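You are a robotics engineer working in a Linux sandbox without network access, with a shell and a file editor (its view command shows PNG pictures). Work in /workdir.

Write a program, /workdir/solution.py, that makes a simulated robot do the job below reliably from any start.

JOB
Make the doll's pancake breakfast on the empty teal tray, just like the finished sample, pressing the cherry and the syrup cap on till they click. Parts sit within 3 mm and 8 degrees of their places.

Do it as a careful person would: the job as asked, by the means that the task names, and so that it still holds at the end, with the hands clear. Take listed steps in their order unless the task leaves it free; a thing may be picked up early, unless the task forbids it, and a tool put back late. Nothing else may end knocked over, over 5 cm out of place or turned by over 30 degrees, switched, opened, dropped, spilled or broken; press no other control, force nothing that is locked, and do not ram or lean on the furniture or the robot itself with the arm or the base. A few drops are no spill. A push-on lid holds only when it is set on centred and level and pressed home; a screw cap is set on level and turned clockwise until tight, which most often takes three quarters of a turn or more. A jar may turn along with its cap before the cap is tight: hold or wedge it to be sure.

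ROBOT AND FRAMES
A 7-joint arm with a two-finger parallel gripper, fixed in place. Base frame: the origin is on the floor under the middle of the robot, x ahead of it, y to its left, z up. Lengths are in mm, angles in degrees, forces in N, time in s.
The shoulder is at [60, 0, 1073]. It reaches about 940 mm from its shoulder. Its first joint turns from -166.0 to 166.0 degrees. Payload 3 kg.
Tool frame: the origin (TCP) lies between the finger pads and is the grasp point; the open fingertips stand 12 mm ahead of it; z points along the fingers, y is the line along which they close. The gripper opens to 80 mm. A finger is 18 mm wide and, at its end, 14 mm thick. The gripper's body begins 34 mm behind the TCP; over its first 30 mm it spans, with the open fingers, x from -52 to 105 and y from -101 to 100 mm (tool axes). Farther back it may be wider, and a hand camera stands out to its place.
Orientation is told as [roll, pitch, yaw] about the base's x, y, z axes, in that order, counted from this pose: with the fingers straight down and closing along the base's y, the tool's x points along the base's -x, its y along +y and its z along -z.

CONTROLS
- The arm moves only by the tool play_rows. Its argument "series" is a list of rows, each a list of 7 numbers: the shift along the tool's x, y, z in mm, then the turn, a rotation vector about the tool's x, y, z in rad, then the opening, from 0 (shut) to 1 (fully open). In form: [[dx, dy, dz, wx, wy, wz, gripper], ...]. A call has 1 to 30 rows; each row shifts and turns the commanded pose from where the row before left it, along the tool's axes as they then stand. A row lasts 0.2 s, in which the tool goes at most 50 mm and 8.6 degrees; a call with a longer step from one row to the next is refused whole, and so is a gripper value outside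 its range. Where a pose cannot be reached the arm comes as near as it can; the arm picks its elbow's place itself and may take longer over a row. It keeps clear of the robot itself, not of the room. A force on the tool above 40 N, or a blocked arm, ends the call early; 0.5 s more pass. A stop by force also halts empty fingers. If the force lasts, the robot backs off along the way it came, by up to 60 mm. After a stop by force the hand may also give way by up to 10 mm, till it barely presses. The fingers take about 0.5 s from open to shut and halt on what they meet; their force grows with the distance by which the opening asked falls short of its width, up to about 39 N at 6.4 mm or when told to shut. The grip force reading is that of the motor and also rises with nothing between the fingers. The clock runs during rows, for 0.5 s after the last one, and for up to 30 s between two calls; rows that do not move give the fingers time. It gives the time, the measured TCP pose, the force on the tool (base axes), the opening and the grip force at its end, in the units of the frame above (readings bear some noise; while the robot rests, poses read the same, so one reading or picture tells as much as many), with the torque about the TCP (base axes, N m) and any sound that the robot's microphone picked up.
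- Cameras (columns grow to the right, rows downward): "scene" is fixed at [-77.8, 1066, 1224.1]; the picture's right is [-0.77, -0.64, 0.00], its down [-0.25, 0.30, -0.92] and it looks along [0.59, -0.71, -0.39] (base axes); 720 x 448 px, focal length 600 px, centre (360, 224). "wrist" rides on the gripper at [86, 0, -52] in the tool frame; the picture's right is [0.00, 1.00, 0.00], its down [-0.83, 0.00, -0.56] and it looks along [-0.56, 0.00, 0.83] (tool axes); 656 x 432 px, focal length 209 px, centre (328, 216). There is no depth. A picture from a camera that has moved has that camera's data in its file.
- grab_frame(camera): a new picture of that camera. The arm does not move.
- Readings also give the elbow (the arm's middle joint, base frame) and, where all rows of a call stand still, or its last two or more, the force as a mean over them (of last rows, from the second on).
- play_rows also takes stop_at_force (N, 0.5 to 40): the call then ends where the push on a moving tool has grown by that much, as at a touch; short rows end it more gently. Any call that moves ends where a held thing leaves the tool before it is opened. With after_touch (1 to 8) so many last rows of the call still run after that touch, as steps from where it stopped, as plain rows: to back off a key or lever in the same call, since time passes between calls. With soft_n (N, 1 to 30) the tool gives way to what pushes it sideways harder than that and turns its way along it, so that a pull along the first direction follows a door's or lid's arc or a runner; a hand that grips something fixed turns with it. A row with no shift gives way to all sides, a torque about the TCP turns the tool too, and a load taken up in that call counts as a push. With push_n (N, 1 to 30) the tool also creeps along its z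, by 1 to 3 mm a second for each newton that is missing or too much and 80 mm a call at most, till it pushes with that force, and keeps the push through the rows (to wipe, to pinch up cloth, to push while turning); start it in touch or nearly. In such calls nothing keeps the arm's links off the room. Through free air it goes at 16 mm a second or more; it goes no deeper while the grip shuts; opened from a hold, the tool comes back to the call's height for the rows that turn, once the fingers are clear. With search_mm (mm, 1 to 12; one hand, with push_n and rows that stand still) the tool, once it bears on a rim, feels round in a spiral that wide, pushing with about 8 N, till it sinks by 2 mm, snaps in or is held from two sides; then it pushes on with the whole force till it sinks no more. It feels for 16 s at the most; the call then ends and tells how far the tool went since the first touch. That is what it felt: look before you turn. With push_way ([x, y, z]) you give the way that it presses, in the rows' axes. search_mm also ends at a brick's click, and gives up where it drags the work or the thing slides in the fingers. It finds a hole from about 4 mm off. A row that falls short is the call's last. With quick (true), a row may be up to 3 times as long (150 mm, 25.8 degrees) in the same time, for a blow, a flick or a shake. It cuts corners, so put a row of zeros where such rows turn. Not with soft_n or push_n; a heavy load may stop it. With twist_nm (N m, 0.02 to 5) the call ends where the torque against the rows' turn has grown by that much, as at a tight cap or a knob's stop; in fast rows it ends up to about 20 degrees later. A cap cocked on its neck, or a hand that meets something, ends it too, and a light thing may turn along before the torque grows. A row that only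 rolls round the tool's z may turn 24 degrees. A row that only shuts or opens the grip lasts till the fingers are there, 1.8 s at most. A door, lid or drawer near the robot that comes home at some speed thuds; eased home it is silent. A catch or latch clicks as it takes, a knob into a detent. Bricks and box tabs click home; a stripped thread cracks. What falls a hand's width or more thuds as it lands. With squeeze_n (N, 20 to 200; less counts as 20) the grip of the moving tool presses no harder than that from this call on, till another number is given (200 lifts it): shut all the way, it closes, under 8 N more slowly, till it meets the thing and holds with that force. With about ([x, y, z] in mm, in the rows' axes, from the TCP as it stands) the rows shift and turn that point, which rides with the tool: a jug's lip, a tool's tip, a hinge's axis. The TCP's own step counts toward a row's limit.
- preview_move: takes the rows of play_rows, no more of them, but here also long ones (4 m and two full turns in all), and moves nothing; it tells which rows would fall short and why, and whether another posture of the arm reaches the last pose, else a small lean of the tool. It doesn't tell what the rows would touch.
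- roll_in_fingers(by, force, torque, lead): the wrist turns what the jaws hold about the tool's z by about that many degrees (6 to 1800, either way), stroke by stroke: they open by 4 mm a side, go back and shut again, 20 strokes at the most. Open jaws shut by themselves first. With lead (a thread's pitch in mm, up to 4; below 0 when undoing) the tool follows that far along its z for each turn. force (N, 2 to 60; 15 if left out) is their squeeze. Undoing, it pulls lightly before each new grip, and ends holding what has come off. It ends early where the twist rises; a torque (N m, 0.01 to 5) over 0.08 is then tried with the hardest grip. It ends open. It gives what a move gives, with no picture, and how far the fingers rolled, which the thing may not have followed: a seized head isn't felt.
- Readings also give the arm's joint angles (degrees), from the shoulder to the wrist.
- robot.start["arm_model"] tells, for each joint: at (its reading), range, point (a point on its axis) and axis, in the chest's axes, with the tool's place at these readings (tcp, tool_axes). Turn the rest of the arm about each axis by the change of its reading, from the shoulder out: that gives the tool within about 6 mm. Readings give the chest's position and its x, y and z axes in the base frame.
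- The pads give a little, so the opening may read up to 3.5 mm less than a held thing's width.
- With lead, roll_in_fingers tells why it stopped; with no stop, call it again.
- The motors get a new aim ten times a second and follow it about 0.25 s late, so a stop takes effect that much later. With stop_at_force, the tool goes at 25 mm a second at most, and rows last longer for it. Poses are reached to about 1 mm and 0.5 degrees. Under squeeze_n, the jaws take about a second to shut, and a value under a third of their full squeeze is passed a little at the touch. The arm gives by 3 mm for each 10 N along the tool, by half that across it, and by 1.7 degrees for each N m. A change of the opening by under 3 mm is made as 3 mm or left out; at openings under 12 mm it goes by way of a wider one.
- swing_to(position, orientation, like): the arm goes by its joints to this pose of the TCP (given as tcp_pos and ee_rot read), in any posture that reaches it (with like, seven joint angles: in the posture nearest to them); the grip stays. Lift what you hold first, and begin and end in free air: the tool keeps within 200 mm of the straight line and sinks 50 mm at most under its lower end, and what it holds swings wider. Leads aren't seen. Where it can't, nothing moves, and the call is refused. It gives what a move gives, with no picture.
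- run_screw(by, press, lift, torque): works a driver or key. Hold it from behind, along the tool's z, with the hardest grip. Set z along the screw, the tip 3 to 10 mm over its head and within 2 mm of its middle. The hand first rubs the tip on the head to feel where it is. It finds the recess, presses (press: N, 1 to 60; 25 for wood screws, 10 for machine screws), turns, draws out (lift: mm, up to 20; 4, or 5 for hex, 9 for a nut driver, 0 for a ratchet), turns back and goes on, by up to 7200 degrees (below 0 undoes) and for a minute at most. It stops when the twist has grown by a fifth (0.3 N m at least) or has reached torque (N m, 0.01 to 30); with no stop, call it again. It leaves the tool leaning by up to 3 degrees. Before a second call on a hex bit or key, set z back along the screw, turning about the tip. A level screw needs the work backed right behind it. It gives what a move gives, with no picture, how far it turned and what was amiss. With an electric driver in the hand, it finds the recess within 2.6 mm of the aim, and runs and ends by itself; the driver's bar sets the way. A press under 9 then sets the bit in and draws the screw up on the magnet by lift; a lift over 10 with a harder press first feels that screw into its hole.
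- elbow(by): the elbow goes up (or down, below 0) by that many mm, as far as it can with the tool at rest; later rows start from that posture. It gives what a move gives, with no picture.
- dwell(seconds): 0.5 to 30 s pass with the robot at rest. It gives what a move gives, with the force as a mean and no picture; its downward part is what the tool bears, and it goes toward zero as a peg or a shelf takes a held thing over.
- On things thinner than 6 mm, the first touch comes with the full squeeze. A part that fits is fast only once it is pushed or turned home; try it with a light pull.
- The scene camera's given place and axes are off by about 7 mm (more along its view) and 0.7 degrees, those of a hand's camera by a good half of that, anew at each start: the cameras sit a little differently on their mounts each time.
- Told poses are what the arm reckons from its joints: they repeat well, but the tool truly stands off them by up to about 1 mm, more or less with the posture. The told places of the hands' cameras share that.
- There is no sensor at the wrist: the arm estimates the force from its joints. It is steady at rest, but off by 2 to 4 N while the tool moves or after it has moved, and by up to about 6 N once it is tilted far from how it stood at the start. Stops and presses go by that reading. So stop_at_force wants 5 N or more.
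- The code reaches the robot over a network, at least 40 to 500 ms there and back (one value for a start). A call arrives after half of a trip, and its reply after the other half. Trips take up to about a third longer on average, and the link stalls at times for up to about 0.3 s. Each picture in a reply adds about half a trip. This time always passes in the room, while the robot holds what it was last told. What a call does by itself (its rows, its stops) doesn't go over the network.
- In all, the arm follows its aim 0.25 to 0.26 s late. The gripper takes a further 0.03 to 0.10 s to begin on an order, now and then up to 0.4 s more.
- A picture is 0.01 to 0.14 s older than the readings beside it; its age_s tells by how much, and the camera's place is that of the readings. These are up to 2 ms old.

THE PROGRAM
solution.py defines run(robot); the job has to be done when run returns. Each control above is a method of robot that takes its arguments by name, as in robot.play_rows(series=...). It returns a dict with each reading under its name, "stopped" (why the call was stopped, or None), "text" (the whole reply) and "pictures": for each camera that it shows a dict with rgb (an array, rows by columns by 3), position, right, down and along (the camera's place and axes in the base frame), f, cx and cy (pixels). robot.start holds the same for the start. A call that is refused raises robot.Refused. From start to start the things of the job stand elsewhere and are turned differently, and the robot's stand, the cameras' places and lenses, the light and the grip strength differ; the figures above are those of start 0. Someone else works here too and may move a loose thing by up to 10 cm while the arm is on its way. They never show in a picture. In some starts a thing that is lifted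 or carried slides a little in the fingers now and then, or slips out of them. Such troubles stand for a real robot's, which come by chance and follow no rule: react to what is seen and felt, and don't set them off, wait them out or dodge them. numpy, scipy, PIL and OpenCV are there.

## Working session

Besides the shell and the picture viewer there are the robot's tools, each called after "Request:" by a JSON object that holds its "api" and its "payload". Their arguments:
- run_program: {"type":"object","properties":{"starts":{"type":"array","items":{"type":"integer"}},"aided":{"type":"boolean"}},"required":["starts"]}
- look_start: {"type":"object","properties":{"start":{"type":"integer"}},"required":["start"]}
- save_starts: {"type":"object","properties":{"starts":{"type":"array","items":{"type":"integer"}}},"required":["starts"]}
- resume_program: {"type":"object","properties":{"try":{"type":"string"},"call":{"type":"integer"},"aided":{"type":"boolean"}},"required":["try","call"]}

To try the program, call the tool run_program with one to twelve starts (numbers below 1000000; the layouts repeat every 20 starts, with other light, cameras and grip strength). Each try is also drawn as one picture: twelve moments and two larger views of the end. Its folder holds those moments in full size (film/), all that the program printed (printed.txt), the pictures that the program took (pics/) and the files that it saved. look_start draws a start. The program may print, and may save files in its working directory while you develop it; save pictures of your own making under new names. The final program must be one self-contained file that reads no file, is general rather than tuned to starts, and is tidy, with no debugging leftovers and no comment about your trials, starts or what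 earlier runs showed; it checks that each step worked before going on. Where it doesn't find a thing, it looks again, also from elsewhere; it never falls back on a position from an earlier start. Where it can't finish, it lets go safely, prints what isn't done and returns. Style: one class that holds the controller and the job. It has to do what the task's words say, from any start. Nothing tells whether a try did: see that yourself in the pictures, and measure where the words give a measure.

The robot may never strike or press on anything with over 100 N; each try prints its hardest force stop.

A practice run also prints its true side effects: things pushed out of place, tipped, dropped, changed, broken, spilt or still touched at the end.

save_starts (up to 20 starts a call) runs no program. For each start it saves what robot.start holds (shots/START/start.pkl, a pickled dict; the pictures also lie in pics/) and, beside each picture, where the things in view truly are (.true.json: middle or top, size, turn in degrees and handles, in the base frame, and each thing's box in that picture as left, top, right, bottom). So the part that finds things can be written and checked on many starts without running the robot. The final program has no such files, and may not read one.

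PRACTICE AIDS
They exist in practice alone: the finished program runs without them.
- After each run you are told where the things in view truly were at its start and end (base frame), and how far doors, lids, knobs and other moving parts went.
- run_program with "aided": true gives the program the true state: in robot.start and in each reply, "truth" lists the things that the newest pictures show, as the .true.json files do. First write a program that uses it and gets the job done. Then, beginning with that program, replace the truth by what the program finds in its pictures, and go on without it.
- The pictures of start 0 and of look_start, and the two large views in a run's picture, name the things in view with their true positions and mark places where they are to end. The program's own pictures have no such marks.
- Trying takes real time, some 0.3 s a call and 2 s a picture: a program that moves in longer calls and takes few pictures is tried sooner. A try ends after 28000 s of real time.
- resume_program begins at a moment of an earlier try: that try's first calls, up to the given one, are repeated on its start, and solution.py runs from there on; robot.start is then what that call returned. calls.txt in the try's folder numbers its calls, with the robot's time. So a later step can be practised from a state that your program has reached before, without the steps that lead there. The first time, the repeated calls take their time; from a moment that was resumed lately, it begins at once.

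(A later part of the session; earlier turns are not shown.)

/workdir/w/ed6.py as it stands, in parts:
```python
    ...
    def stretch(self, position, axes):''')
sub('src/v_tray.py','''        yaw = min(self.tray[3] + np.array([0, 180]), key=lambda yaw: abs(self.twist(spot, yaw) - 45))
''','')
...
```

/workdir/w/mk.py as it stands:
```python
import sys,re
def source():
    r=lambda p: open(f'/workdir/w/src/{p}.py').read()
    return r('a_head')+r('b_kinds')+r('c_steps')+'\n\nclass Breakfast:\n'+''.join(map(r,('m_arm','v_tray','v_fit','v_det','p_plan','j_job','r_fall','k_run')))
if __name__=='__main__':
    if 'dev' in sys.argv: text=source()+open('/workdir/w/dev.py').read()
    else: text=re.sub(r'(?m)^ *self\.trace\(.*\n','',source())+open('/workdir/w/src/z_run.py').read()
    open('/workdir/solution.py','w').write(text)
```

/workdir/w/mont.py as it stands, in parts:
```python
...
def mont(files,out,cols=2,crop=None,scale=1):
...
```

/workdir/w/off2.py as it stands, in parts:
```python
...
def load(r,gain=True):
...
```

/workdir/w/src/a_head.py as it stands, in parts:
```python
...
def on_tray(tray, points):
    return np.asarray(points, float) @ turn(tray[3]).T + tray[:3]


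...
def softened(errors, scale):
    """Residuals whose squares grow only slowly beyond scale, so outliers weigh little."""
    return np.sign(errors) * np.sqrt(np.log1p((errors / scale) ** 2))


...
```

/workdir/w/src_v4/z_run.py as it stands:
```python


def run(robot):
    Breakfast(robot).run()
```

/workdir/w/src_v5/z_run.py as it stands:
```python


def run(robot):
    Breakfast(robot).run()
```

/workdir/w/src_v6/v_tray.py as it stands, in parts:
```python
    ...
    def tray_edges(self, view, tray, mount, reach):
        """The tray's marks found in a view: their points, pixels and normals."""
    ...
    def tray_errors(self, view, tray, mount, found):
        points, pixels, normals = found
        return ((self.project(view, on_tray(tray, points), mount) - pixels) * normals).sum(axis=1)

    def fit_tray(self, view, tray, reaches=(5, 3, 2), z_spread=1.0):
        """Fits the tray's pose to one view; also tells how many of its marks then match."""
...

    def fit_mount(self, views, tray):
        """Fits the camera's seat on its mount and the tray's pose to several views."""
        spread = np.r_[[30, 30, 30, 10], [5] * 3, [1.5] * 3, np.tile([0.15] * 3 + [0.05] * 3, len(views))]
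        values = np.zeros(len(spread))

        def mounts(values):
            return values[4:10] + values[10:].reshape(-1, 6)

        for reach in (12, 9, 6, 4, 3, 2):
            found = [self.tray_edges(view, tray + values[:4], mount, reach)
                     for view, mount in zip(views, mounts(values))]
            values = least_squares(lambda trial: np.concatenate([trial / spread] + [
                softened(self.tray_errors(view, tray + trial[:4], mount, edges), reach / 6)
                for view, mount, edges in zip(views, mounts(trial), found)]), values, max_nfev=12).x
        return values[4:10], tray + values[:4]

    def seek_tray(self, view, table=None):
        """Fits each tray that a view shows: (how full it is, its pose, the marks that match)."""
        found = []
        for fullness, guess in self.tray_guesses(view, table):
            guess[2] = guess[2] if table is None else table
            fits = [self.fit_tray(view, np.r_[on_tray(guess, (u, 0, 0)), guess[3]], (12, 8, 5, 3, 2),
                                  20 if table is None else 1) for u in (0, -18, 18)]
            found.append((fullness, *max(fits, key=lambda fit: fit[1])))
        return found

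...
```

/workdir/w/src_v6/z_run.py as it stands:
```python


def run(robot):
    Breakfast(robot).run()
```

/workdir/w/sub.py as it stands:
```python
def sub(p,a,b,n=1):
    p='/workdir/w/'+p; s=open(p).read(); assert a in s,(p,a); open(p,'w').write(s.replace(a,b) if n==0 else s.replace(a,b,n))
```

```bash
cd /workdir/runs; ls 045_start7016/pics | head -40 | tr '\n' ' '; head -40 045_start7016/moves.txt | cut -c1-110; for f in 0{21,23,26,31,38,43,45}_*/trace.txt; do echo -n "$(dirname $f) "; head -1 $f | sed 's/gain.*//' ; done | awk '{print $1,$3,$7}' | column -c 200; cat ../w/mont.py
```

```text
000_scene.json 000_scene.png 000_wrist.json 000_wrist.png 003_wrist.json 003_wrist.png 005_wrist.json 005_wrist.png 008_wrist.json 008_wrist.png 010_wrist.json 010_wrist.png 013_wrist.json 013_wrist.png 015_wrist.json 015_wrist.png 018_wrist.json 018_wrist.png 020_wrist.json 020_wrist.png 024_wrist.json 024_wrist.png 026_wrist.json 026_wrist.png 029_wrist.json 029_wrist.png 031_wrist.json 031_wrist.png 034_wrist.json 034_wrist.png 036_wrist.json 036_wrist.png 039_wrist.json 039_wrist.png 042_wrist.json 042_wrist.png 044_wrist.json 044_wrist.png 047_wrist.json 047_wrist.png 1 23 None 5.2 [410.1, 495.4, 1111.0] [0.0, 4.8, 54.8] [0.8, 0.8, 0.9] 80.0 0.2 q 1.2  None  [] 
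3 6 None 7.9 [315.8, 620.0, 1110.8] [-0.1, 5.2, 67.4] [1.0, 1.7, -0.5] 80.0 0.1 q 4.5  None  [] 
5 9 None 11.0 [415.3, 531.9, 893.7] [0.1, 25.1, 56.4] [0.1, 2.5, -0.5] 80.0 0.1 q 1.2  None  [] 
7 17 None 15.4 [415.3, 532.1, 894.0] [-0.1, 0.0, -23.8] [-0.2, 1.8, -0.4] 80.0 0.1 q -13.7  None  [] 
9 13 None 19.1 [415.2, 531.8, 893.5] [-0.2, 0.0, 56.4] [1.0, 1.6, 0.0] 80.0 0.1 q -0.4  None  [] 
11 14 None 23.0 [415.3, 531.8, 893.8] [-0.2, 0.1, 146.3] [0.3, 2.1, -0.4] 80.0 0.1 q 14.5  None  [] 
13 14 None 26.8 [415.1, 532.4, 894.1] [0.0, 0.0, -123.7] [0.0, 1.4, 0.6] 80.0 0.1 q 30.3  None  [] 
15 5 None 28.9 [415.3, 531.7, 894.1] [-0.2, 25.0, -124.0] [-0.3, 0.7, 1.7] 80.0 0.1 q 20.6  None  [] 
17 30 None 37.6 [548.8, 455.7, 1097.8] [0.3, 6.2, 54.1] [-0.2, 3.4, -0.5] 80.0 0.0 q -5.1  None  [] 
18 3 None 38.9 [558.1, 450.5, 1110.8] [-0.1, 5.1, 41.9] [0.7, 1.1, -1.2] 80.0 0.0 q -6.6  None  [] 
20 10 None 42.1 [410.2, 533.4, 893.9] [0.0, 25.1, 56.8] [-0.7, 3.3, 0.6] 80.0 0.1 q -1.1  None  [] 
22 17 None 46.6 [410.8, 533.5, 894.4] [-0.3, 0.0, -23.4] [0.4, 1.1, 1.0] 80.0 0.1 q -15.6  None  [] 
24 13 None 50.2 [410.2, 533.3, 894.6] [0.1, 0.1, 56.9] [0.6, 1.2, 1.2] 80.0 0.1 q -2.2  None  [] 
26 14 None 54.1 [410.6, 532.9, 894.3] [0.0, 0.0, 146.7] [0.1, 0.6, 1.4] 80.0 0.1 q 13.1  None  [] 
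28 14 None 57.9 [410.3, 533.6, 894.7] [0.2, 0.0, -123.2] [-0.8, 2.1, 0.6] 80.0 0.1 q 28.3  None  [] 
30 5 None 60.0 [409.7, 533.1, 894.6] [-0.1, 25.2, -123.5] [0.6, 1.6, 0.5] 80.0 0.0 q 18.7  None  [] 
32 30 None 68.6 [365.0, 490.3, 1111.8] [-0.1, 5.0, 57.9] [1.0, 2.2, 0.6] 80.0 0.0 q 0.8  None  [] 
34 8 None 71.7 [412.8, 531.4, 892.7] [0.3, 25.2, 56.8] [-1.0, 3.0, -0.9] 80.0 0.0 q -0.9  None  [] 
36 17 None 76.2 [412.7, 531.7, 893.7] [0.1, 0.0, -23.4] [-0.2, 1.2, -0.1] 80.0 0.1 q -15.6  None  [] 
38 13 None 79.9 [412.6, 532.1, 893.7] [0.0, -0.1, 56.7] [1.8, 2.6, 0.6] 80.0 0.1 q -2.2  None  [] 
40 14 None 83.8 [412.3, 532.2, 893.6] [-0.1, 0.3, 146.5] [0.4, 0.7, 0.2] 80.0 0.0 q 12.8  None  [] 
42 14 None 87.7 [412.8, 532.3, 893.2] [0.0, 0.1, -123.8] [-0.6, 0.5, 1.5] 80.0 0.0 q 28.5  None  [] 
44 5 None 89.7 [412.7, 531.9, 893.8] [0.0, 25.1, -123.6] [0.2, 0.7, -0.2] 80.0 0.0 q 18.8  None  [] 
46 30 None 98.4 [278.5, 603.3, 1091.4] [0.1, 7.0, 86.4] [0.9, 0.8, -0.5] 80.0 0.0 q 5.2  None  [] 
47 4 None 100.0 [264.3, 610.9, 1111.8] [0.1, 5.0, 71.4] [1.4, 0.6, 0.2] 80.0 0.0 q 4.5  None  [] 
49 10 None 103.5 [416.0, 531.9, 892.7] [0.3, 25.2, 56.4] [0.4, 1.4, 0.3] 80.0 0.1 q -2.6  None  [] 
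51 17 None 108.0 [415.6, 532.2, 893.8] [-0.1, 0.2, -23.8] [-0.4, 2.0, 1.4] 80.0 0.0 q -17.5  None  [] 
53 13 None 111.6 [415.5, 531.9, 893.2] [-0.1, -0.2, 56.3] [0.3, 1.9, -0.3] 80.0 0.0 q -4.1  None  [] 
55 14 None 115.5 [415.6, 531.8, 893.2] [-0.2, -0.2, 146.2] [-0.4, -0.1, -0.2] 80.0 0.1 q 11.1  None  [] 
57 14 None 119.4 [415.6, 531.8, 893.1] [0.1, 0.1, -123.8] [1.1, 0.7, 0.8] 80.0 0.0 q 28.2  None  [] 
59 5 None 121.4 [415.5, 531.8, 893.3] [-0.2, 24.7, -124.1] [0.3, 0.0, 0.6] 80.0 0.1 q 18.0  None  [] 
61 30 None 130.2 [509.8, 457.6, 1097.3] [-0.1, 6.3, 56.7] [-0.4, 1.3, 0.4] 80.0 0.0 q -7.8  None  [] 
62 3 None 131.5 [516.0, 452.9, 1111.2] [0.1, 5.2, 44.6] [1.4, 2.2, -0.2] 80.0 0.1 q -9.0  None  [] 
64 15 None 136.9 [161.4, 703.1, 1110.7] [-0.1, 5.2, 82.0] [-1.9, -0.1, 0.9] 80.0 0.1 q 7.0  None  [] 
66 13 None 141.7 [416.7, 532.9, 894.2] [-0.1, 25.0, 56.0] [-0.5, 2.5, 0.1] 80.0 0.0 q -3.5  None  [] 
68 17 None 146.2 [416.8, 533.0, 894.3] [0.0, 0.2, -24.1] [0.0, 0.9, -0.9] 80.0 0.0 q -18.3  None  [] 
70 13 None 149.9 [417.3, 532.8, 894.1] [-0.1, 0.1, 56.1] [-0.3, 1.5, 0.4] 80.0 0.1 q -4.8  None  [] 
72 14 None 153.8 [417.2, 532.5, 893.8] [0.0, 0.0, 146.1] [0.7, 0.9, 0.9] 80.0 0.0 q 10.5  None  [] 
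74 14 None 157.7 [417.1, 532.4, 894.2] [0.0, 0.1, -123.8] [0.6, 0.8, 0.2] 80.0 0.1 q 26.3  None  [] 
76 5 None 159.8 [417.1, 533.1, 894.2] [-0.1, 25.1, -124.0] [0.0, 0.5, 1.7] 80.0 0.0 q 17.2  None  [] 
import sys
from PIL import Image
def mont(files,out,cols=2,crop=None,scale=1):
    ims=[Image.open(f).convert('RGB') if isinstance(f,str) else Image.fromarray(f) for f in files]
    if crop: ims=[i.crop(crop) for i in ims]
    if scale!=1: ims=[i.resize((int(i.width*scale),int(i.height*scale)),Image.BICUBIC) for i in ims]
    w=max(i.width for i in ims);h=max(i.height for i in ims)
    W=Image.new('RGB',(w*cols,h*((len(ims)+cols-1)//cols)))
    for k,i in enumerate(ims): W.paste(i,((k%cols)*w,(k//cols)*h))
    W.save(out)bash: column: command not found
```

```bash
cd /workdir/runs; for f in 04{3,5}_*/trace.txt; do echo -n "$(dirname $f) "; awk '/hover step=.*(pancake|cream)/{h=1;next} /hover/{h=0} h&&/down left/{split($5,a,"="); printf "%s ",int(a[2])} /check/&&h{printf "| "} END{print ""}' $f; done; cat ../w/ut.py | head -40
```

```text
043_start6000 62 | 53 | 43 | 0 | 22 | 13 | 10 | 
043_start6001 20 | 12 | 39 | 36 | 22 | 0 | 0 | 
043_start6002 65 65 65 65 65 65 61 | 51 | 41 | 34 | 0 | 19 | 11 | 
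043_start6003 60 | 13 | 36 | 0 | 28 | 20 | 8 | 
043_start6004 61 | 53 | 44 | 19 | 28 | 6 | 6 | 
043_start6005 65 66 62 | 48 | 45 | 34 | 30 | 21 | 12 | 
043_start6006 20 | 30 | 5 | 36 | 0 | 19 | 0 | 
043_start6007 61 | 48 | 42 | 36 | 17 | 0 | 13 | 
043_start6008 21 | 54 | 4 | 35 | 29 | 18 | 6 | 
043_start6009 20 | 12 | 44 | 28 | 0 | 0 | 1 | 
043_start6011 20 | 57 53 | 4 | 37 | 22 | 0 | 2 | 
043_start6017 19 | 12 | 38 | 38 | 29 | 12 | 11 | 
045_start1058 59 | 53 | 44 | 36 | 33 36 32 32 37 37 19 | 28 29 25 28 29 29 24 20 | 12 | 
045_start206 20 | 12 | 45 | 24 | 0 | 20 | 0 | 
045_start2063 23 | 56 53 | 33 | 32 | 28 | 17 | 8 | 
045_start3159 31 | 53 | 43 | 36 | 27 | 20 | 6 | 
045_start5094 46 | 53 | 44 | 36 | 26 | 13 | 12 | 
045_start6000 22 | 51 | 0 | 35 | 27 | 0 | 10 | 
045_start6002 59 | 47 | 4 | 34 | 27 | 21 | 10 | 
045_start7005 41 | 40 | 33 | 0 | 0 | 21 | 1 | 
045_start7007 61 | 53 | 43 | 0 | 34 35 31 35 35 35 30 | 0 | 9 | 
045_start7010 20 | 51 | 26 | 0 | 23 | 19 | 0 | 
045_start7012 60 | 37 | 6 | 31 | 0 | 0 | 7 | 
045_start7016 17 | 49 | 42 | 37 | 25 | 20 | 8 | 
import numpy as np, pickle, cv2
from mont import mont
def load(r): return pickle.load(open(f'../runs/{r}/log.pkl','rb'))
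def proj(pic,P):
    d=np.array(P,float)-pic['position']; z=d@pic['along']
    return np.stack([pic['cx']+pic['f']*(d@pic['right'])/z, pic['cy']+pic['f']*(d@pic['down'])/z],-1)
def ortho(pic,c,yaw,z,hx,hy,s=4):
    a=np.radians(yaw); u=np.array([np.cos(a),np.sin(a),0]); v=np.array([-np.sin(a),np.cos(a),0])
    X,Y=np.meshgrid(np.arange(-hx,hx,1/s),np.arange(hy,-hy,-1/s))
    P=np.array([c[0],c[1],z])+X[...,None]*u+Y[...,None]*v
    m=(proj(pic,P)-.5).astype('float32')
    return cv2.remap(pic['rgb'],m[...,0],m[...,1],cv2.INTER_CUBIC)
```

```bash
cd /workdir/w; python - <<'E'
from mont import mont
d='../runs/045_start7016/pics/'
mont([d+f'{k:03d}_wrist.png' for k in (5,8,10,13,15,3)],'m0.png',cols=2)
E
cd ../runs; for f in 0{21,23,26,31,38,43,45}_*/trace.txt; do echo -n "$(dirname $f|cut -c10-) "; head -1 $f | sed 's/gain.*//' | awk '{printf "%s %s; ",$2,$6}'; done; echo; cat ../w/u25.py | head -30
```

```text
1004 p8 mount=[-2.1,2.0,-0.1,0.3,0.1,0.8]; 1017 p8 mount=[-1.8,3.4,-2.2,-0.6,-0.2,-0.6]; 1035 p8 mount=[4.4,2.0,6.0,0.6,0.3,0.1]; 1058 p8 mount=[0.8,1.0,10.4,0.5,-0.2,0.2]; 1079 p15 mount=[-7.3,-5.0,-5.0,0.4,-0.0,0.5]; 122 p8 mount=[0.1,0.9,-9.3,0.7,-0.0,0.1]; 206 p8 mount=[3.4,0.4,-0.9,0.7,0.1,0.0]; 269 p8 mount=[-4.1,2.6,2.6,0.4,0.0,0.2]; 2000 p8 mount=[0.5,2.5,-4.8,0.1,-0.0,0.4]; 2021 p8 mount=[2.7,-2.3,-8.3,-0.1,-0.1,-0.6]; 2042 p8 mount=[3.6,1.1,-1.1,0.1,-0.1,-0.3]; 2063 p8 mount=[1.8,-2.2,1.4,0.4,-0.4,0.2]; 2084 p8 mount=[-0.5,-3.7,2.6,0.6,0.2,0.3]; 2105 p8 mount=[-0.2,-4.8,5.7,0.1,-0.9,-0.5]; 2126 p8 mount=[-3.0,1.3,-0.6,-0.2,0.2,0.2]; 2147 p8 mount=[1.0,-0.7,-2.3,0.0,-0.4,-0.6]; 2168 p8 mount=[1.5,-4.3,4.9,-0.0,0.1,-0.9]; 2189 p8 mount=[1.6,-2.0,3.9,-0.3,-0.1,0.3]; 2210 p8 mount=[0.4,-1.1,-2.1,0.5,0.1,-0.5]; 2231 p8 mount=[0.9,-4.0,5.5,0.6,0.0,0.5]; 3012 p8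 mount=[3.7,3.3,0.5,-0.1,-0.5,0.2]; 3033 p8 mount=[0.5,-1.6,-5.3,-0.5,0.2,-0.8]; 3054 p8 mount=[0.1,1.0,4.2,-0.4,0.4,-0.7]; 3075 p8 mount=[-0.1,0.4,-3.4,0.5,0.0,0.7]; 3096 p8 mount=[4.1,-0.2,1.3,1.2,0.7,0.1]; 311 p8 mount=[1.3,0.7,0.9,0.3,-0.3,0.0]; 3117 p8 mount=[3.1,-2.3,1.3,-0.4,0.1,-0.3]; 3138 p8 mount=[-1.9,-0.2,-8.2,0.9,0.1,0.0]; 3159 p8 mount=[-4.3,-0.9,-1.2,0.6,0.5,0.4]; 3180 p8 mount=[0.2,-3.0,-2.6,0.3,0.5,0.0]; 3201 p8 mount=[-1.8,-4.0,-2.6,-0.2,-0.2,0.5]; 3222 p8 mount=[0.2,-0.6,-1.6,-0.2,-0.4,-0.0]; 1058 p8 mount=[0.8,1.0,10.5,0.5,-0.2,0.2]; 2063 p8 mount=[1.8,-1.9,1.0,0.4,-0.4,0.1]; 3159 p8 mount=[-4.4,-0.9,-1.1,0.6,0.5,0.4]; 4000 p8 mount=[-0.7,-0.8,-3.7,-0.0,0.1,-0.4]; 4021 p8 mount=[-0.8,4.9,0.5,0.0,0.8,-0.1]; 4042 p8 mount=[-1.2,2.6,14.3,-0.2,-0.0,-0.2]; 4064 p8 mount=[1.6,2.6,8.1,0.0,0.8,0.3]; 4085 p8 mount=[-0.2,-1.2,-2.0,0.7,-0.1,0.1]; 4106 p8 mount=[0.9,1.9,-2.6,0.5,0.6,-0.4]; 4127 p8 mount=[-4.9,-4.1,1.9,0.6,-0.0,0.2]; 4148 p8 mount=[1.7,2.4,5.9,-0.5,0.3,-0.2]; 4169 p8 mount=[0.9,-0.8,0.5,0.2,-0.0,0.0]; 1058 p8 mount=[0.7,1.0,10.5,0.5,-0.2,0.2]; 2063 p8 mount=[1.9,-2.0,1.0,0.4,-0.4,0.2]; 3159 p8 mount=[-4.4,-0.6,-1.5,0.6,0.5,0.3]; 4085 p8 mount=[-0.1,-1.2,-2.1,0.7,-0.1,0.1]; 4106 p8 mount=[0.9,2.0,-3.0,0.5,0.5,-0.3]; 5010 p8 mount=[-2.4,-0.4,-5.3,0.7,-0.0,0.1]; 5031 p8 mount=[0.8,-0.9,-4.9,-0.0,0.6,-0.1]; 5052 p8 mount=[3.4,3.2,7.0,-0.1,1.0,0.4]; 5073 p8 mount=[1.6,0.8,-7.5,-0.5,-0.3,0.0]; 5094 p8 mount=[-1.7,3.3,-1.4,-0.3,-0.1,0.1]; 5115 p8 mount=[-1.2,2.5,5.3,0.6,0.3,-0.3]; 5136 p8 mount=[-0.4,-1.2,-1.0,1.2,0.2,0.0]; 6000 p8 mount=[0.2,5.9,-1.2,0.3,0.5,0.2]; 6001 p16 mount=[2.4,1.5,5.1,0.2,-0.3,-0.9]; 6002 p8 mount=[2.0,0.5,-8.5,-0.5,-0.9,-0.7]; 6003 p8 mount=[5.2,-1.0,-8.2,0.2,0.6,-0.4]; 6004 p8 mount=[-4.3,-0.6,1.7,0.4,0.4,0.1]; 6005 p8 mount=[0.4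,6.0,0.8,0.7,0.6,-0.6]; 6006 p8 mount=[-0.2,4.4,-6.8,0.5,-0.4,-0.1]; 6007 p17 mount=[-0.2,-1.1,-2.2,0.4,-0.3,0.3]; 6008 p8 mount=[1.5,1.3,0.0,0.5,0.1,-0.1]; 6009 p8 mount=[2.3,0.1,2.0,0.6,-0.1,-0.4]; 6011 p8 mount=[-1.0,-1.8,3.2,0.3,-0.0,-0.6]; 6017 p8 mount=[-0.2,-0.2,-0.6,-0.2,-0.3,0.4]; 1058 p8 mount=[0.8,0.8,10.7,0.5,-0.2,0.1]; 206 p8 mount=[3.4,0.3,-0.7,0.7,0.1,-0.0]; 2063 p8 mount=[1.8,-2.0,1.2,0.4,-0.4,0.2]; 3159 p8 mount=[-4.0,-0.8,-1.3,0.6,0.4,0.4]; 5094 p8 mount=[-1.5,3.2,-1.1,-0.3,-0.2,0.3]; 6000 p8 mount=[0.1,5.9,-1.1,0.3,0.6,0.2]; 6002 p8 mount=[2.0,0.6,-8.6,-0.5,-0.9,-0.7]; 7005 p8 mount=[-1.2,1.6,-1.4,0.3,0.7,0.3]; 7007 p8 mount=[1.6,0.8,0.7,0.0,0.0,0.4]; 7010 p8 mount=[1.2,2.1,-0.9,-0.5,-0.0,-0.0]; 7012 p8 mount=[-2.7,4.5,-6.7,0.5,-0.3,-0.0]; 7016 p95 mount=[3.4,5.8,11.9,-0.2,0.1,0.0]; 
from off2 import *
import sys
b,V,d=load('039_start3159')
vs=[V(i) for i in range(len(d['views']))][-5:-1]
b.placed=list(STEPS[:11]); b.trace=lambda tag,parts,n: print(n,[(p.foot.round(1),round(p.score,2),p.slope.round(2)) for p in parts])
spot=np.array([436.9,281.3,866])
for f in b.patches(vs,FLAT[SMALL],spot,range(2,66,8)): print(f)
t=time.time(); p=b.find_perched(vs,SMALL,spot); print(time.time()-t)
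ax=Rotation.align_vectors([np.r_[p.slope[:2],np.sqrt(1-p.slope@p.slope)]],[UP])[0].as_matrix(); foot=p.foot+4*UP-4*ax[:,2]
rows=[]
for ch in (None,(0,.7,-.7)):
  for prof in (((0,15.5),(2.5,18),(5.5,18),(8,15.5)),((0,16),(2,17.8),(6,17.8),(8,16)),((0,17),(1,17.8),(7,17.8),(8,17)),((0,17.5),(8,17.5)),((0,15.2),(2,17.2),(4,18),(6,17.2),(8,15.2))):
    k=SMALL._replace(channel=ch,profile=prof); f,a,s=b.fit_part(vs,k,foot,ax,(10,10,10,40,40),(6,3,2)); print(ch,prof,f+4*a[:,2],a[:,2],round(s,2))
ims=[crop(b,v,FLAT[SMALL],foot,ax,half=35,scale=4) for v in vs]
Image.fromarray(np.hstack(ims)).save('a.png')
```

View /workdir/w/m0.png

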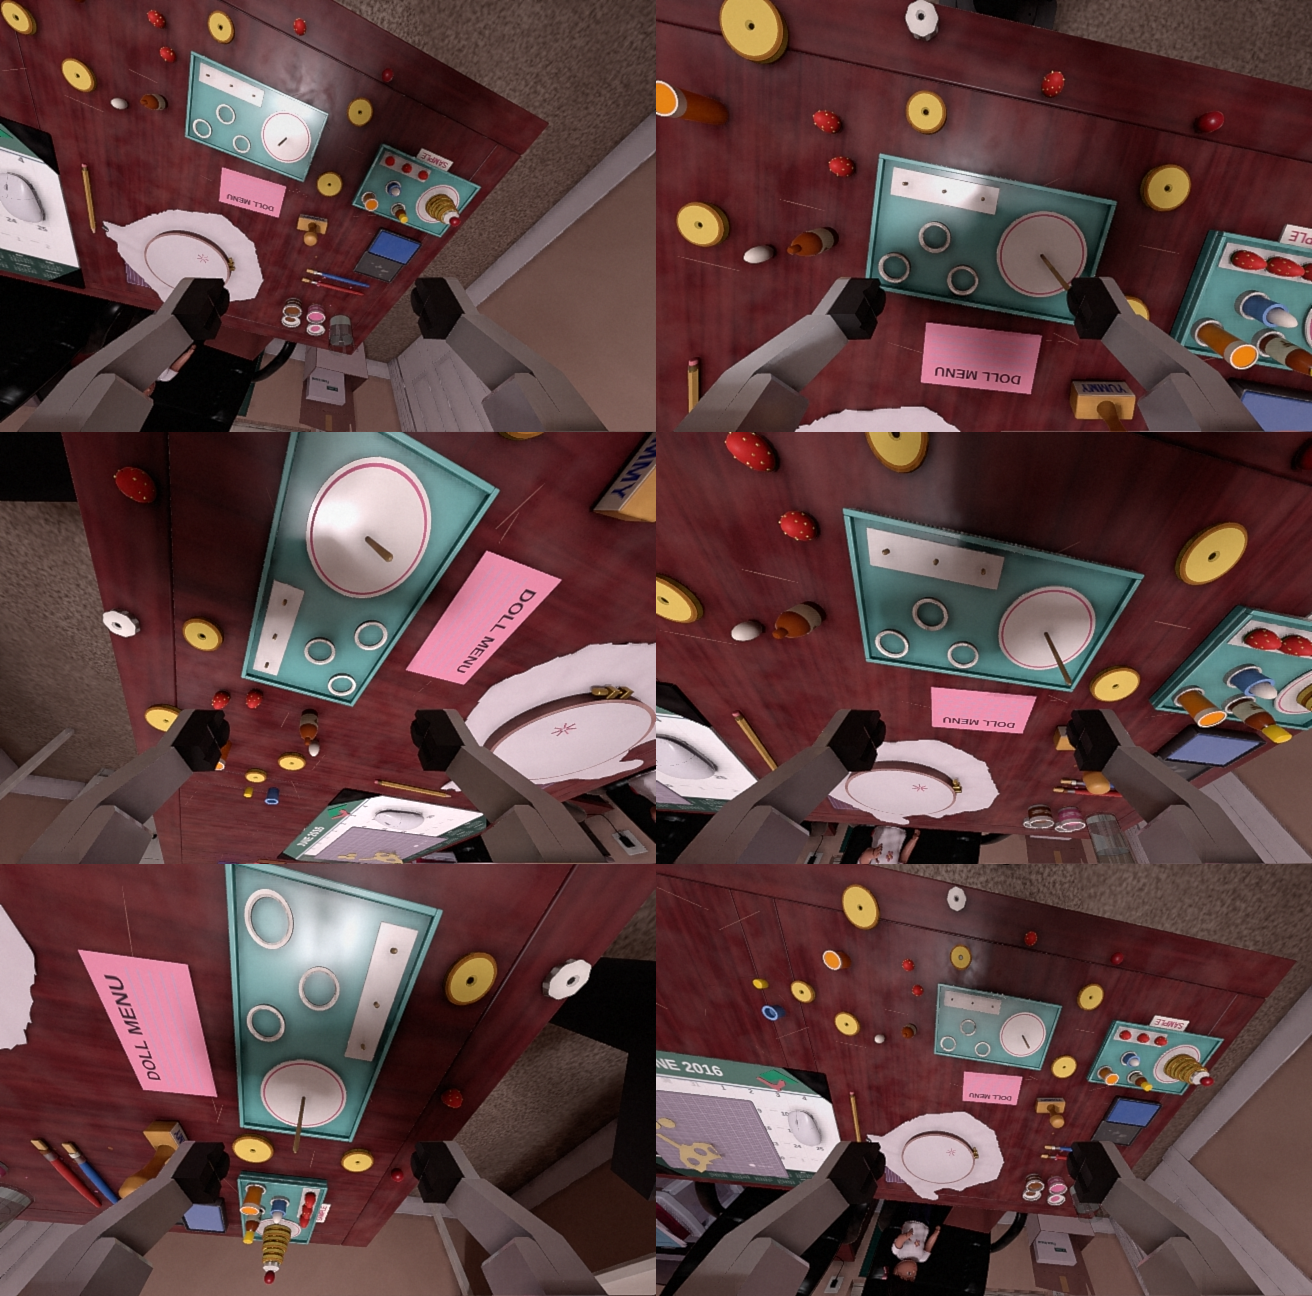

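```bash
cd /workdir/w; cat off2.py; cat > u27.py <<'E'
from off2 import *
import sys
b,V,d=load('045_start7016')
print(d['mount'],d['tray'],[ (t['centre'],t['yaw']) for t in d['truth0'] if 'tray' in t['name']])
b.gain=np.ones(3,np.float32)
vs=[V(i) for i in range(2,8)]
print(vs[0].f,vs[0].centre)
print([b.fit_tray(v,d['tray'])[1] for v in vs])
for v in vs:
    tr,m=b.fit_tray(v,d['tray']); 
    found=b.tray_edges(v,tr,b.mount,4); e=b.tray_errors(v,tr,b.mount,found)
    print(np.round(tr-d['tray'],2),m,len(e),np.round(np.percentile(np.abs(e),[50,75,90]),2))
E
python u27.py
```

```text
import numpy as np, pickle, cv2, time, glob, json
from PIL import Image
from mont import mont
import mk
G={}; exec(compile(mk.source(),'built','exec'),G); globals().update({k:v for k,v in G.items() if not k.startswith('__')})
np.set_printoptions(precision=2,suppress=True,linewidth=170)
def load(r,gain=True):
    d=pickle.load(open(f'../runs/{r}/log.pkl','rb'))
    b=Breakfast.__new__(Breakfast); b.mount=d['mount']; b.tray=d['tray']; b.samples=d['samples']; b.clutter=d['clutter']; b.gain=d['gain']; b.loose=[]; b.placed={}; b.shoulder=np.array([60,0,1073.]); b.held=None
    files=sorted(glob.glob(f'../runs/{r}/pics/*wrist.png'),key=lambda f:int(f.split('/')[-1].split('_')[0]))[-len(d['views']):]
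    def V(i):
        m=d['views'][i]; b.tcp=m['tcp']; b.tool=m['tool']; b.width=m['width']; p,A=m['told']
        v=b.make_view(dict(rgb=np.array(Image.open(files[i]).convert('RGB')),position=p,right=A[:,0],down=A[:,1],along=A[:,2],f=208.7,cx=328,cy=216),m['width']); v.rgb*=b.gain; v.file=files[i]; v.meta=m
        return v
    return b,V,d
def crop(b,v,kind,foot,axes=np.eye(3),half=45,scale=3,dots=True,gamma=.7):
    P,px,n=b.outline(v,kind,foot,axes); c=px.mean(0).round().astype(int)
    im=cv2.getRectSubPix(v.rgb,(2*half+1,2*half+1),tuple(map(float,c))); im=np.uint8(255*np.clip(im/255,0,1)**gamma)
    im=cv2.resize(im,None,fx=scale,fy=scale,interpolation=cv2.INTER_CUBIC)
    if dots:
        for p in px[::2]: cv2.circle(im,tuple(((p-c+half+.5)*scale-.5).round().astype(int).tolist()),1,(0,255,0),-1)
    return im
[ 3.43  5.56 12.38 -0.17  0.11  0.03] [416.52 544.84 759.45 315.02] [([417.0, 545.0, 799.0], -45.0)]
208.7 [327.5 215.5]
[252, 284, 245, 261, 265, 269]
[-0.42 -0.    0.2  -0.02] 252 258 [0.14 0.23 0.35]
[-0.22  0.03 -0.09 -0.02] 284 285 [0.12 0.18 0.25]
[-0.25  0.15  0.4  -0.13] 245 247 [0.12 0.22 0.33]
[-0.06  0.14  0.05  0.04] 261 273 [0.15 0.27 0.41]
[0.04 0.11 0.08 0.06] 265 271 [0.14 0.24 0.36]
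[ 0.05  0.36 -0.14  0.06] 269 272 [0.11 0.2  0.3 ]
```

```bash
cd /workdir/w; cat ../runs/045_start7016/pics/008_wrist.json | head -c 900; echo; cat > u27.py <<'E'
from off2 import *
import sys
b,V,d=load('045_start7016')
b.gain=np.ones(3,np.float32); true=d['mount'].copy()
b.mount=np.zeros(6)
g=[b.seek_tray(V(i)) for i in (0,1)]; print(g)
vs=[V(i) for i in range(2,8)]
tray=[t for f,t,m in g[1] if f<0.05][0]
m,t=b.fit_mount(vs,tray); print(m,t)
b.mount=m; print([b.fit_tray(v,t)[1] for v in vs])
E
python u27.py
```

```text
{"position": [383.9, 484.8, 977.9], "right": [-0.832, 0.5548, 0.002], "down": [0.5479, 0.821, 0.1605], "along": [0.0874, 0.1347, -0.9871], "f": 208.7, "cx": 328.0, "cy": 216.0, "age_s": 0.03}
[[(np.float64(0.0), array([412.38, 532.18, 768.92, 315.04]), 247), (np.float64(0.1724345470959976), array([186.17, 767.99, 769.36, 315.74]), 140)], [(np.float64(0.0), array([415.  , 532.17, 769.05, 314.96]), 241), (np.float64(0.14632674611555288), array([188.8 , 767.57, 770.16, 315.66]), 150)]]
[-2.92 -2.45  8.51  1.04 -0.18  0.36] [415.78 531.59 758.55 314.81]
[248, 103, 241, 41, 25, 19]
```

```bash
cd /workdir/w; cp -r src src_v7; cat > ed10.py <<'E'
from sub import sub
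sub('src/v_tray.py','''    def fit_mount(self, views, tray):''','''    def fit_tray_widely(self, view, tray, sideways, z_spread):
        """The best of the tray's fits from poses round a rough one."""
        return max((self.fit_tray(view, np.r_[on_tray(tray, (u, v, 0)), tray[3]], (12, 8, 5, 3, 2), z_spread)
                    for u in (0, -18, 18) for v in sideways), key=lambda fit: fit[1])

    def fit_mount(self, views, tray):''')
sub('src/v_tray.py','''        values = np.zeros(len(spread))

''','''        # A first guess: each view alone puts the tray off by the camera's shift.
        offsets = [self.fit_tray_widely(view, tray, (0, -18, 18), 20)[0] - tray for view in views]
        values = least_squares(lambda trial: np.concatenate([trial / spread] + [
            softened(trial[:4] - np.r_[view.told[1] @ trial[4:7], 0] - offset, 3)
            for view, offset in zip(views, offsets)]), np.r_[np.mean(offsets, axis=0), 0 * spread[4:]]).x

''')
sub('src/v_tray.py','''            fits = [self.fit_tray(view, np.r_[on_tray(guess, (u, 0, 0)), guess[3]], (12, 8, 5, 3, 2),
                                  20 if table is None else 1) for u in (0, -18, 18)]
            found.append((fullness, *max(fits, key=lambda fit: fit[1])))
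''','''            found.append((fullness, *self.fit_tray_widely(view, guess, [0], 20 if table is None else 1)))
''')
E
python ed10.py; cat > u28.py <<'E'
from off2 import *
import sys
rng=np.random.default_rng(int(sys.argv[1]))
for r in sys.argv[2:]:
    b,V,d=load(r); b.gain=np.ones(3,np.float32); true=d['mount'].copy()
    for trial in range(2):
        want=rng.choice([-1,1],3)*[9,8,16]*rng.uniform(.6,1,3) if trial else true[:3]
        vs=[V(i) for i in range(8)]
        for v in vs: v.told=(v.told[0]+v.told[1]@(true[:3]-want),v.told[1])
        b.mount=np.zeros(6)
        g=[t for f,t,m in b.seek_tray(vs[1]) if f<0.05 and m>90]
        if not g: print(r,'no tray'); continue
        t0=time.time(); m,t=b.fit_mount(vs[2:],g[0]); b.mount=m
        print(r,want,m[:3]-want,t-d['tray'],[b.fit_tray(v,t)[1] for v in vs[2:]],round(time.time()-t0,1),flush=True)
E
(python u28.py 1 045_start7016 045_start1058 031_start4042 045_start7005 045_start7007 045_start7010 043_start6003 > a.txt &  python u28.py 2 045_start7012 045_start206 045_start2063 045_start3159 045_start5094 045_start6000 043_start6011 > b.txt; wait); cat a.txt b.txt
```

```text
045_start7016 [ 3.43  5.56 12.38] [-0.    0.32 -0.33] [-0.11  0.09  0.49 -0.01] [252, 284, 245, 261, 265, 269] 6.0
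045_start7016 [-5.92  7.84 11.6 ] [ 0.    0.31 -0.32] [-0.11  0.09  0.48 -0.01] [251, 284, 245, 261, 265, 270] 6.5
045_start1058 [ 0.83  0.56 11.14] [ 0.02  0.23 -0.37] [-0.   -0.    0.44 -0.01] [262, 290, 240, 257, 229, 261] 7.6
045_start1058 [  8.38   6.11 -13.12] [ 0.01  0.17 -0.25] [-0.   -0.    0.31 -0.01] [262, 290, 240, 258, 229, 261] 12.3
031_start4042 [-1.25  2.07 15.05] [-0.02  0.52 -0.77] [-0.   -0.    0.92  0.01] [257, 253, 235, 240, 245, 252] 15.5
031_start4042 [-7.34 -5.86 14.65] [-0.01  0.6  -0.86] [-0.01 -0.01  1.04  0.  ] [256, 253, 235, 240, 245, 252] 9.9
045_start7005 [-1.15  0.97 -0.49] [ 0.02  0.64 -0.95] [ 0.68  0.48  1.14 -0.02] [244, 268, 241, 270, 237, 254] 7.7
045_start7005 [  7.03  -5.23 -12.18] [-0.01  0.71 -1.  ] [ 0.67  0.47  1.22 -0.01] [245, 268, 241, 270, 237, 254] 9.3
045_start7007 [1.56 0.55 1.08] [ 0.01  0.28 -0.41] [ 0.   0.   0.5 -0. ] [268, 269, 246, 255, 244, 237] 6.6
045_start7007 [ 8.1  -5.7  12.71] [ 0.01  0.32 -0.48] [-0.    0.    0.58 -0.01] [268, 269, 246, 255, 244, 236] 7.3
045_start7010 [ 1.16  1.74 -0.28] [ 0.01  0.42 -0.6 ] [ 0.    0.    0.73 -0.  ] [246, 268, 247, 272, 230, 250] 6.2
045_start7010 [-8.86 -7.12 13.06] [ 0.    0.46 -0.69] [-0.    0.    0.82 -0.01] [246, 268, 247, 272, 230, 250] 5.6
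043_start6003 [ 5.25 -1.11 -8.04] [ 0.02  0.09 -0.14] [-0.    0.    0.17 -0.01] [253, 269, 237, 267, 235, 245] 6.5
043_start6003 [ 8.89 -6.45 10.34] [ 0.02  0.14 -0.23] [-0.    0.    0.27 -0.01] [253, 269, 237, 267, 235, 245] 6.2
045_start7012 [-2.72  4.07 -6.15] [ 0.01  0.4  -0.6 ] [ 0.   -0.    0.72 -0.  ] [229, 250, 239, 242, 233, 213] 6.9
045_start7012 [  8.33  -5.09 -13.44] [ 0.05  0.45 -0.64] [-0.   -0.01  0.78 -0.  ] [226, 249, 239, 242, 233, 212] 8.3
045_start206 [ 3.4   0.09 -0.41] [ 0.02  0.17 -0.25] [-0.   -0.    0.31 -0.01] [207, 269, 240, 265, 237, 249] 11.0
045_start206 [-6.08  4.98 11.36] [ 0.03  0.19 -0.3 ] [-0.01  0.    0.36 -0.03] [208, 269, 240, 265, 237, 249] 13.1
045_start2063 [ 1.81 -2.15  1.43] [-0.01  0.18 -0.27] [-0.    0.    0.32  0.  ] [272, 270, 245, 271, 235, 248] 14.2
045_start2063 [ -5.94   6.18 -13.88] [-0.    0.06 -0.1 ] [-0.01 -0.    0.13  0.01] [272, 270, 245, 271, 235, 247] 8.0
045_start3159 [-4.04 -1.27 -0.6 ] [-0.02  0.48 -0.72] [ 0.   -0.    0.87  0.01] [262, 270, 241, 267, 247, 256] 8.2
045_start3159 [  7.68   7.9  -13.97] [-0.03  0.36 -0.55] [ 0.   -0.    0.67  0.02] [261, 270, 241, 267, 247, 255] 9.7
045_start5094 [-1.48  2.87 -0.68] [-0.07  0.28 -0.42] [-0.    0.    0.5   0.03] [268, 292, 239, 264, 233, 249] 7.2
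045_start5094 [ -6.65  -6.44 -15.3 ] [-0.05  0.26 -0.38] [ 0.01 -0.    0.46  0.02] [266, 292, 239, 264, 233, 248] 7.8
045_start6000 [ 0.13  5.44 -0.38] [ 0.    0.53 -0.77] [ 0.    0.    0.93 -0.  ] [247, 266, 247, 258, 235, 236] 6.0
045_start6000 [-6.55  7.76 12.61] [-0.01  0.49 -0.75] [ 0.    0.01  0.89 -0.01] [245, 266, 247, 258, 235, 236] 5.6
043_start6011 [-1.   -2.27  3.95] [ 0.02  0.47 -0.7 ] [-0.    0.    0.84 -0.01] [260, 295, 242, 262, 233, 255] 6.6
043_start6011 [ 5.78  5.45 15.26] [-0.01  0.5  -0.76] [-0.01 -0.    0.91  0.  ] [260, 295, 242, 262, 233, 253] 5.2
```

```bash
cd /workdir/w; python mk.py dev; python -m py_compile /workdir/solution.py && echo ok
```

```text
ok
```

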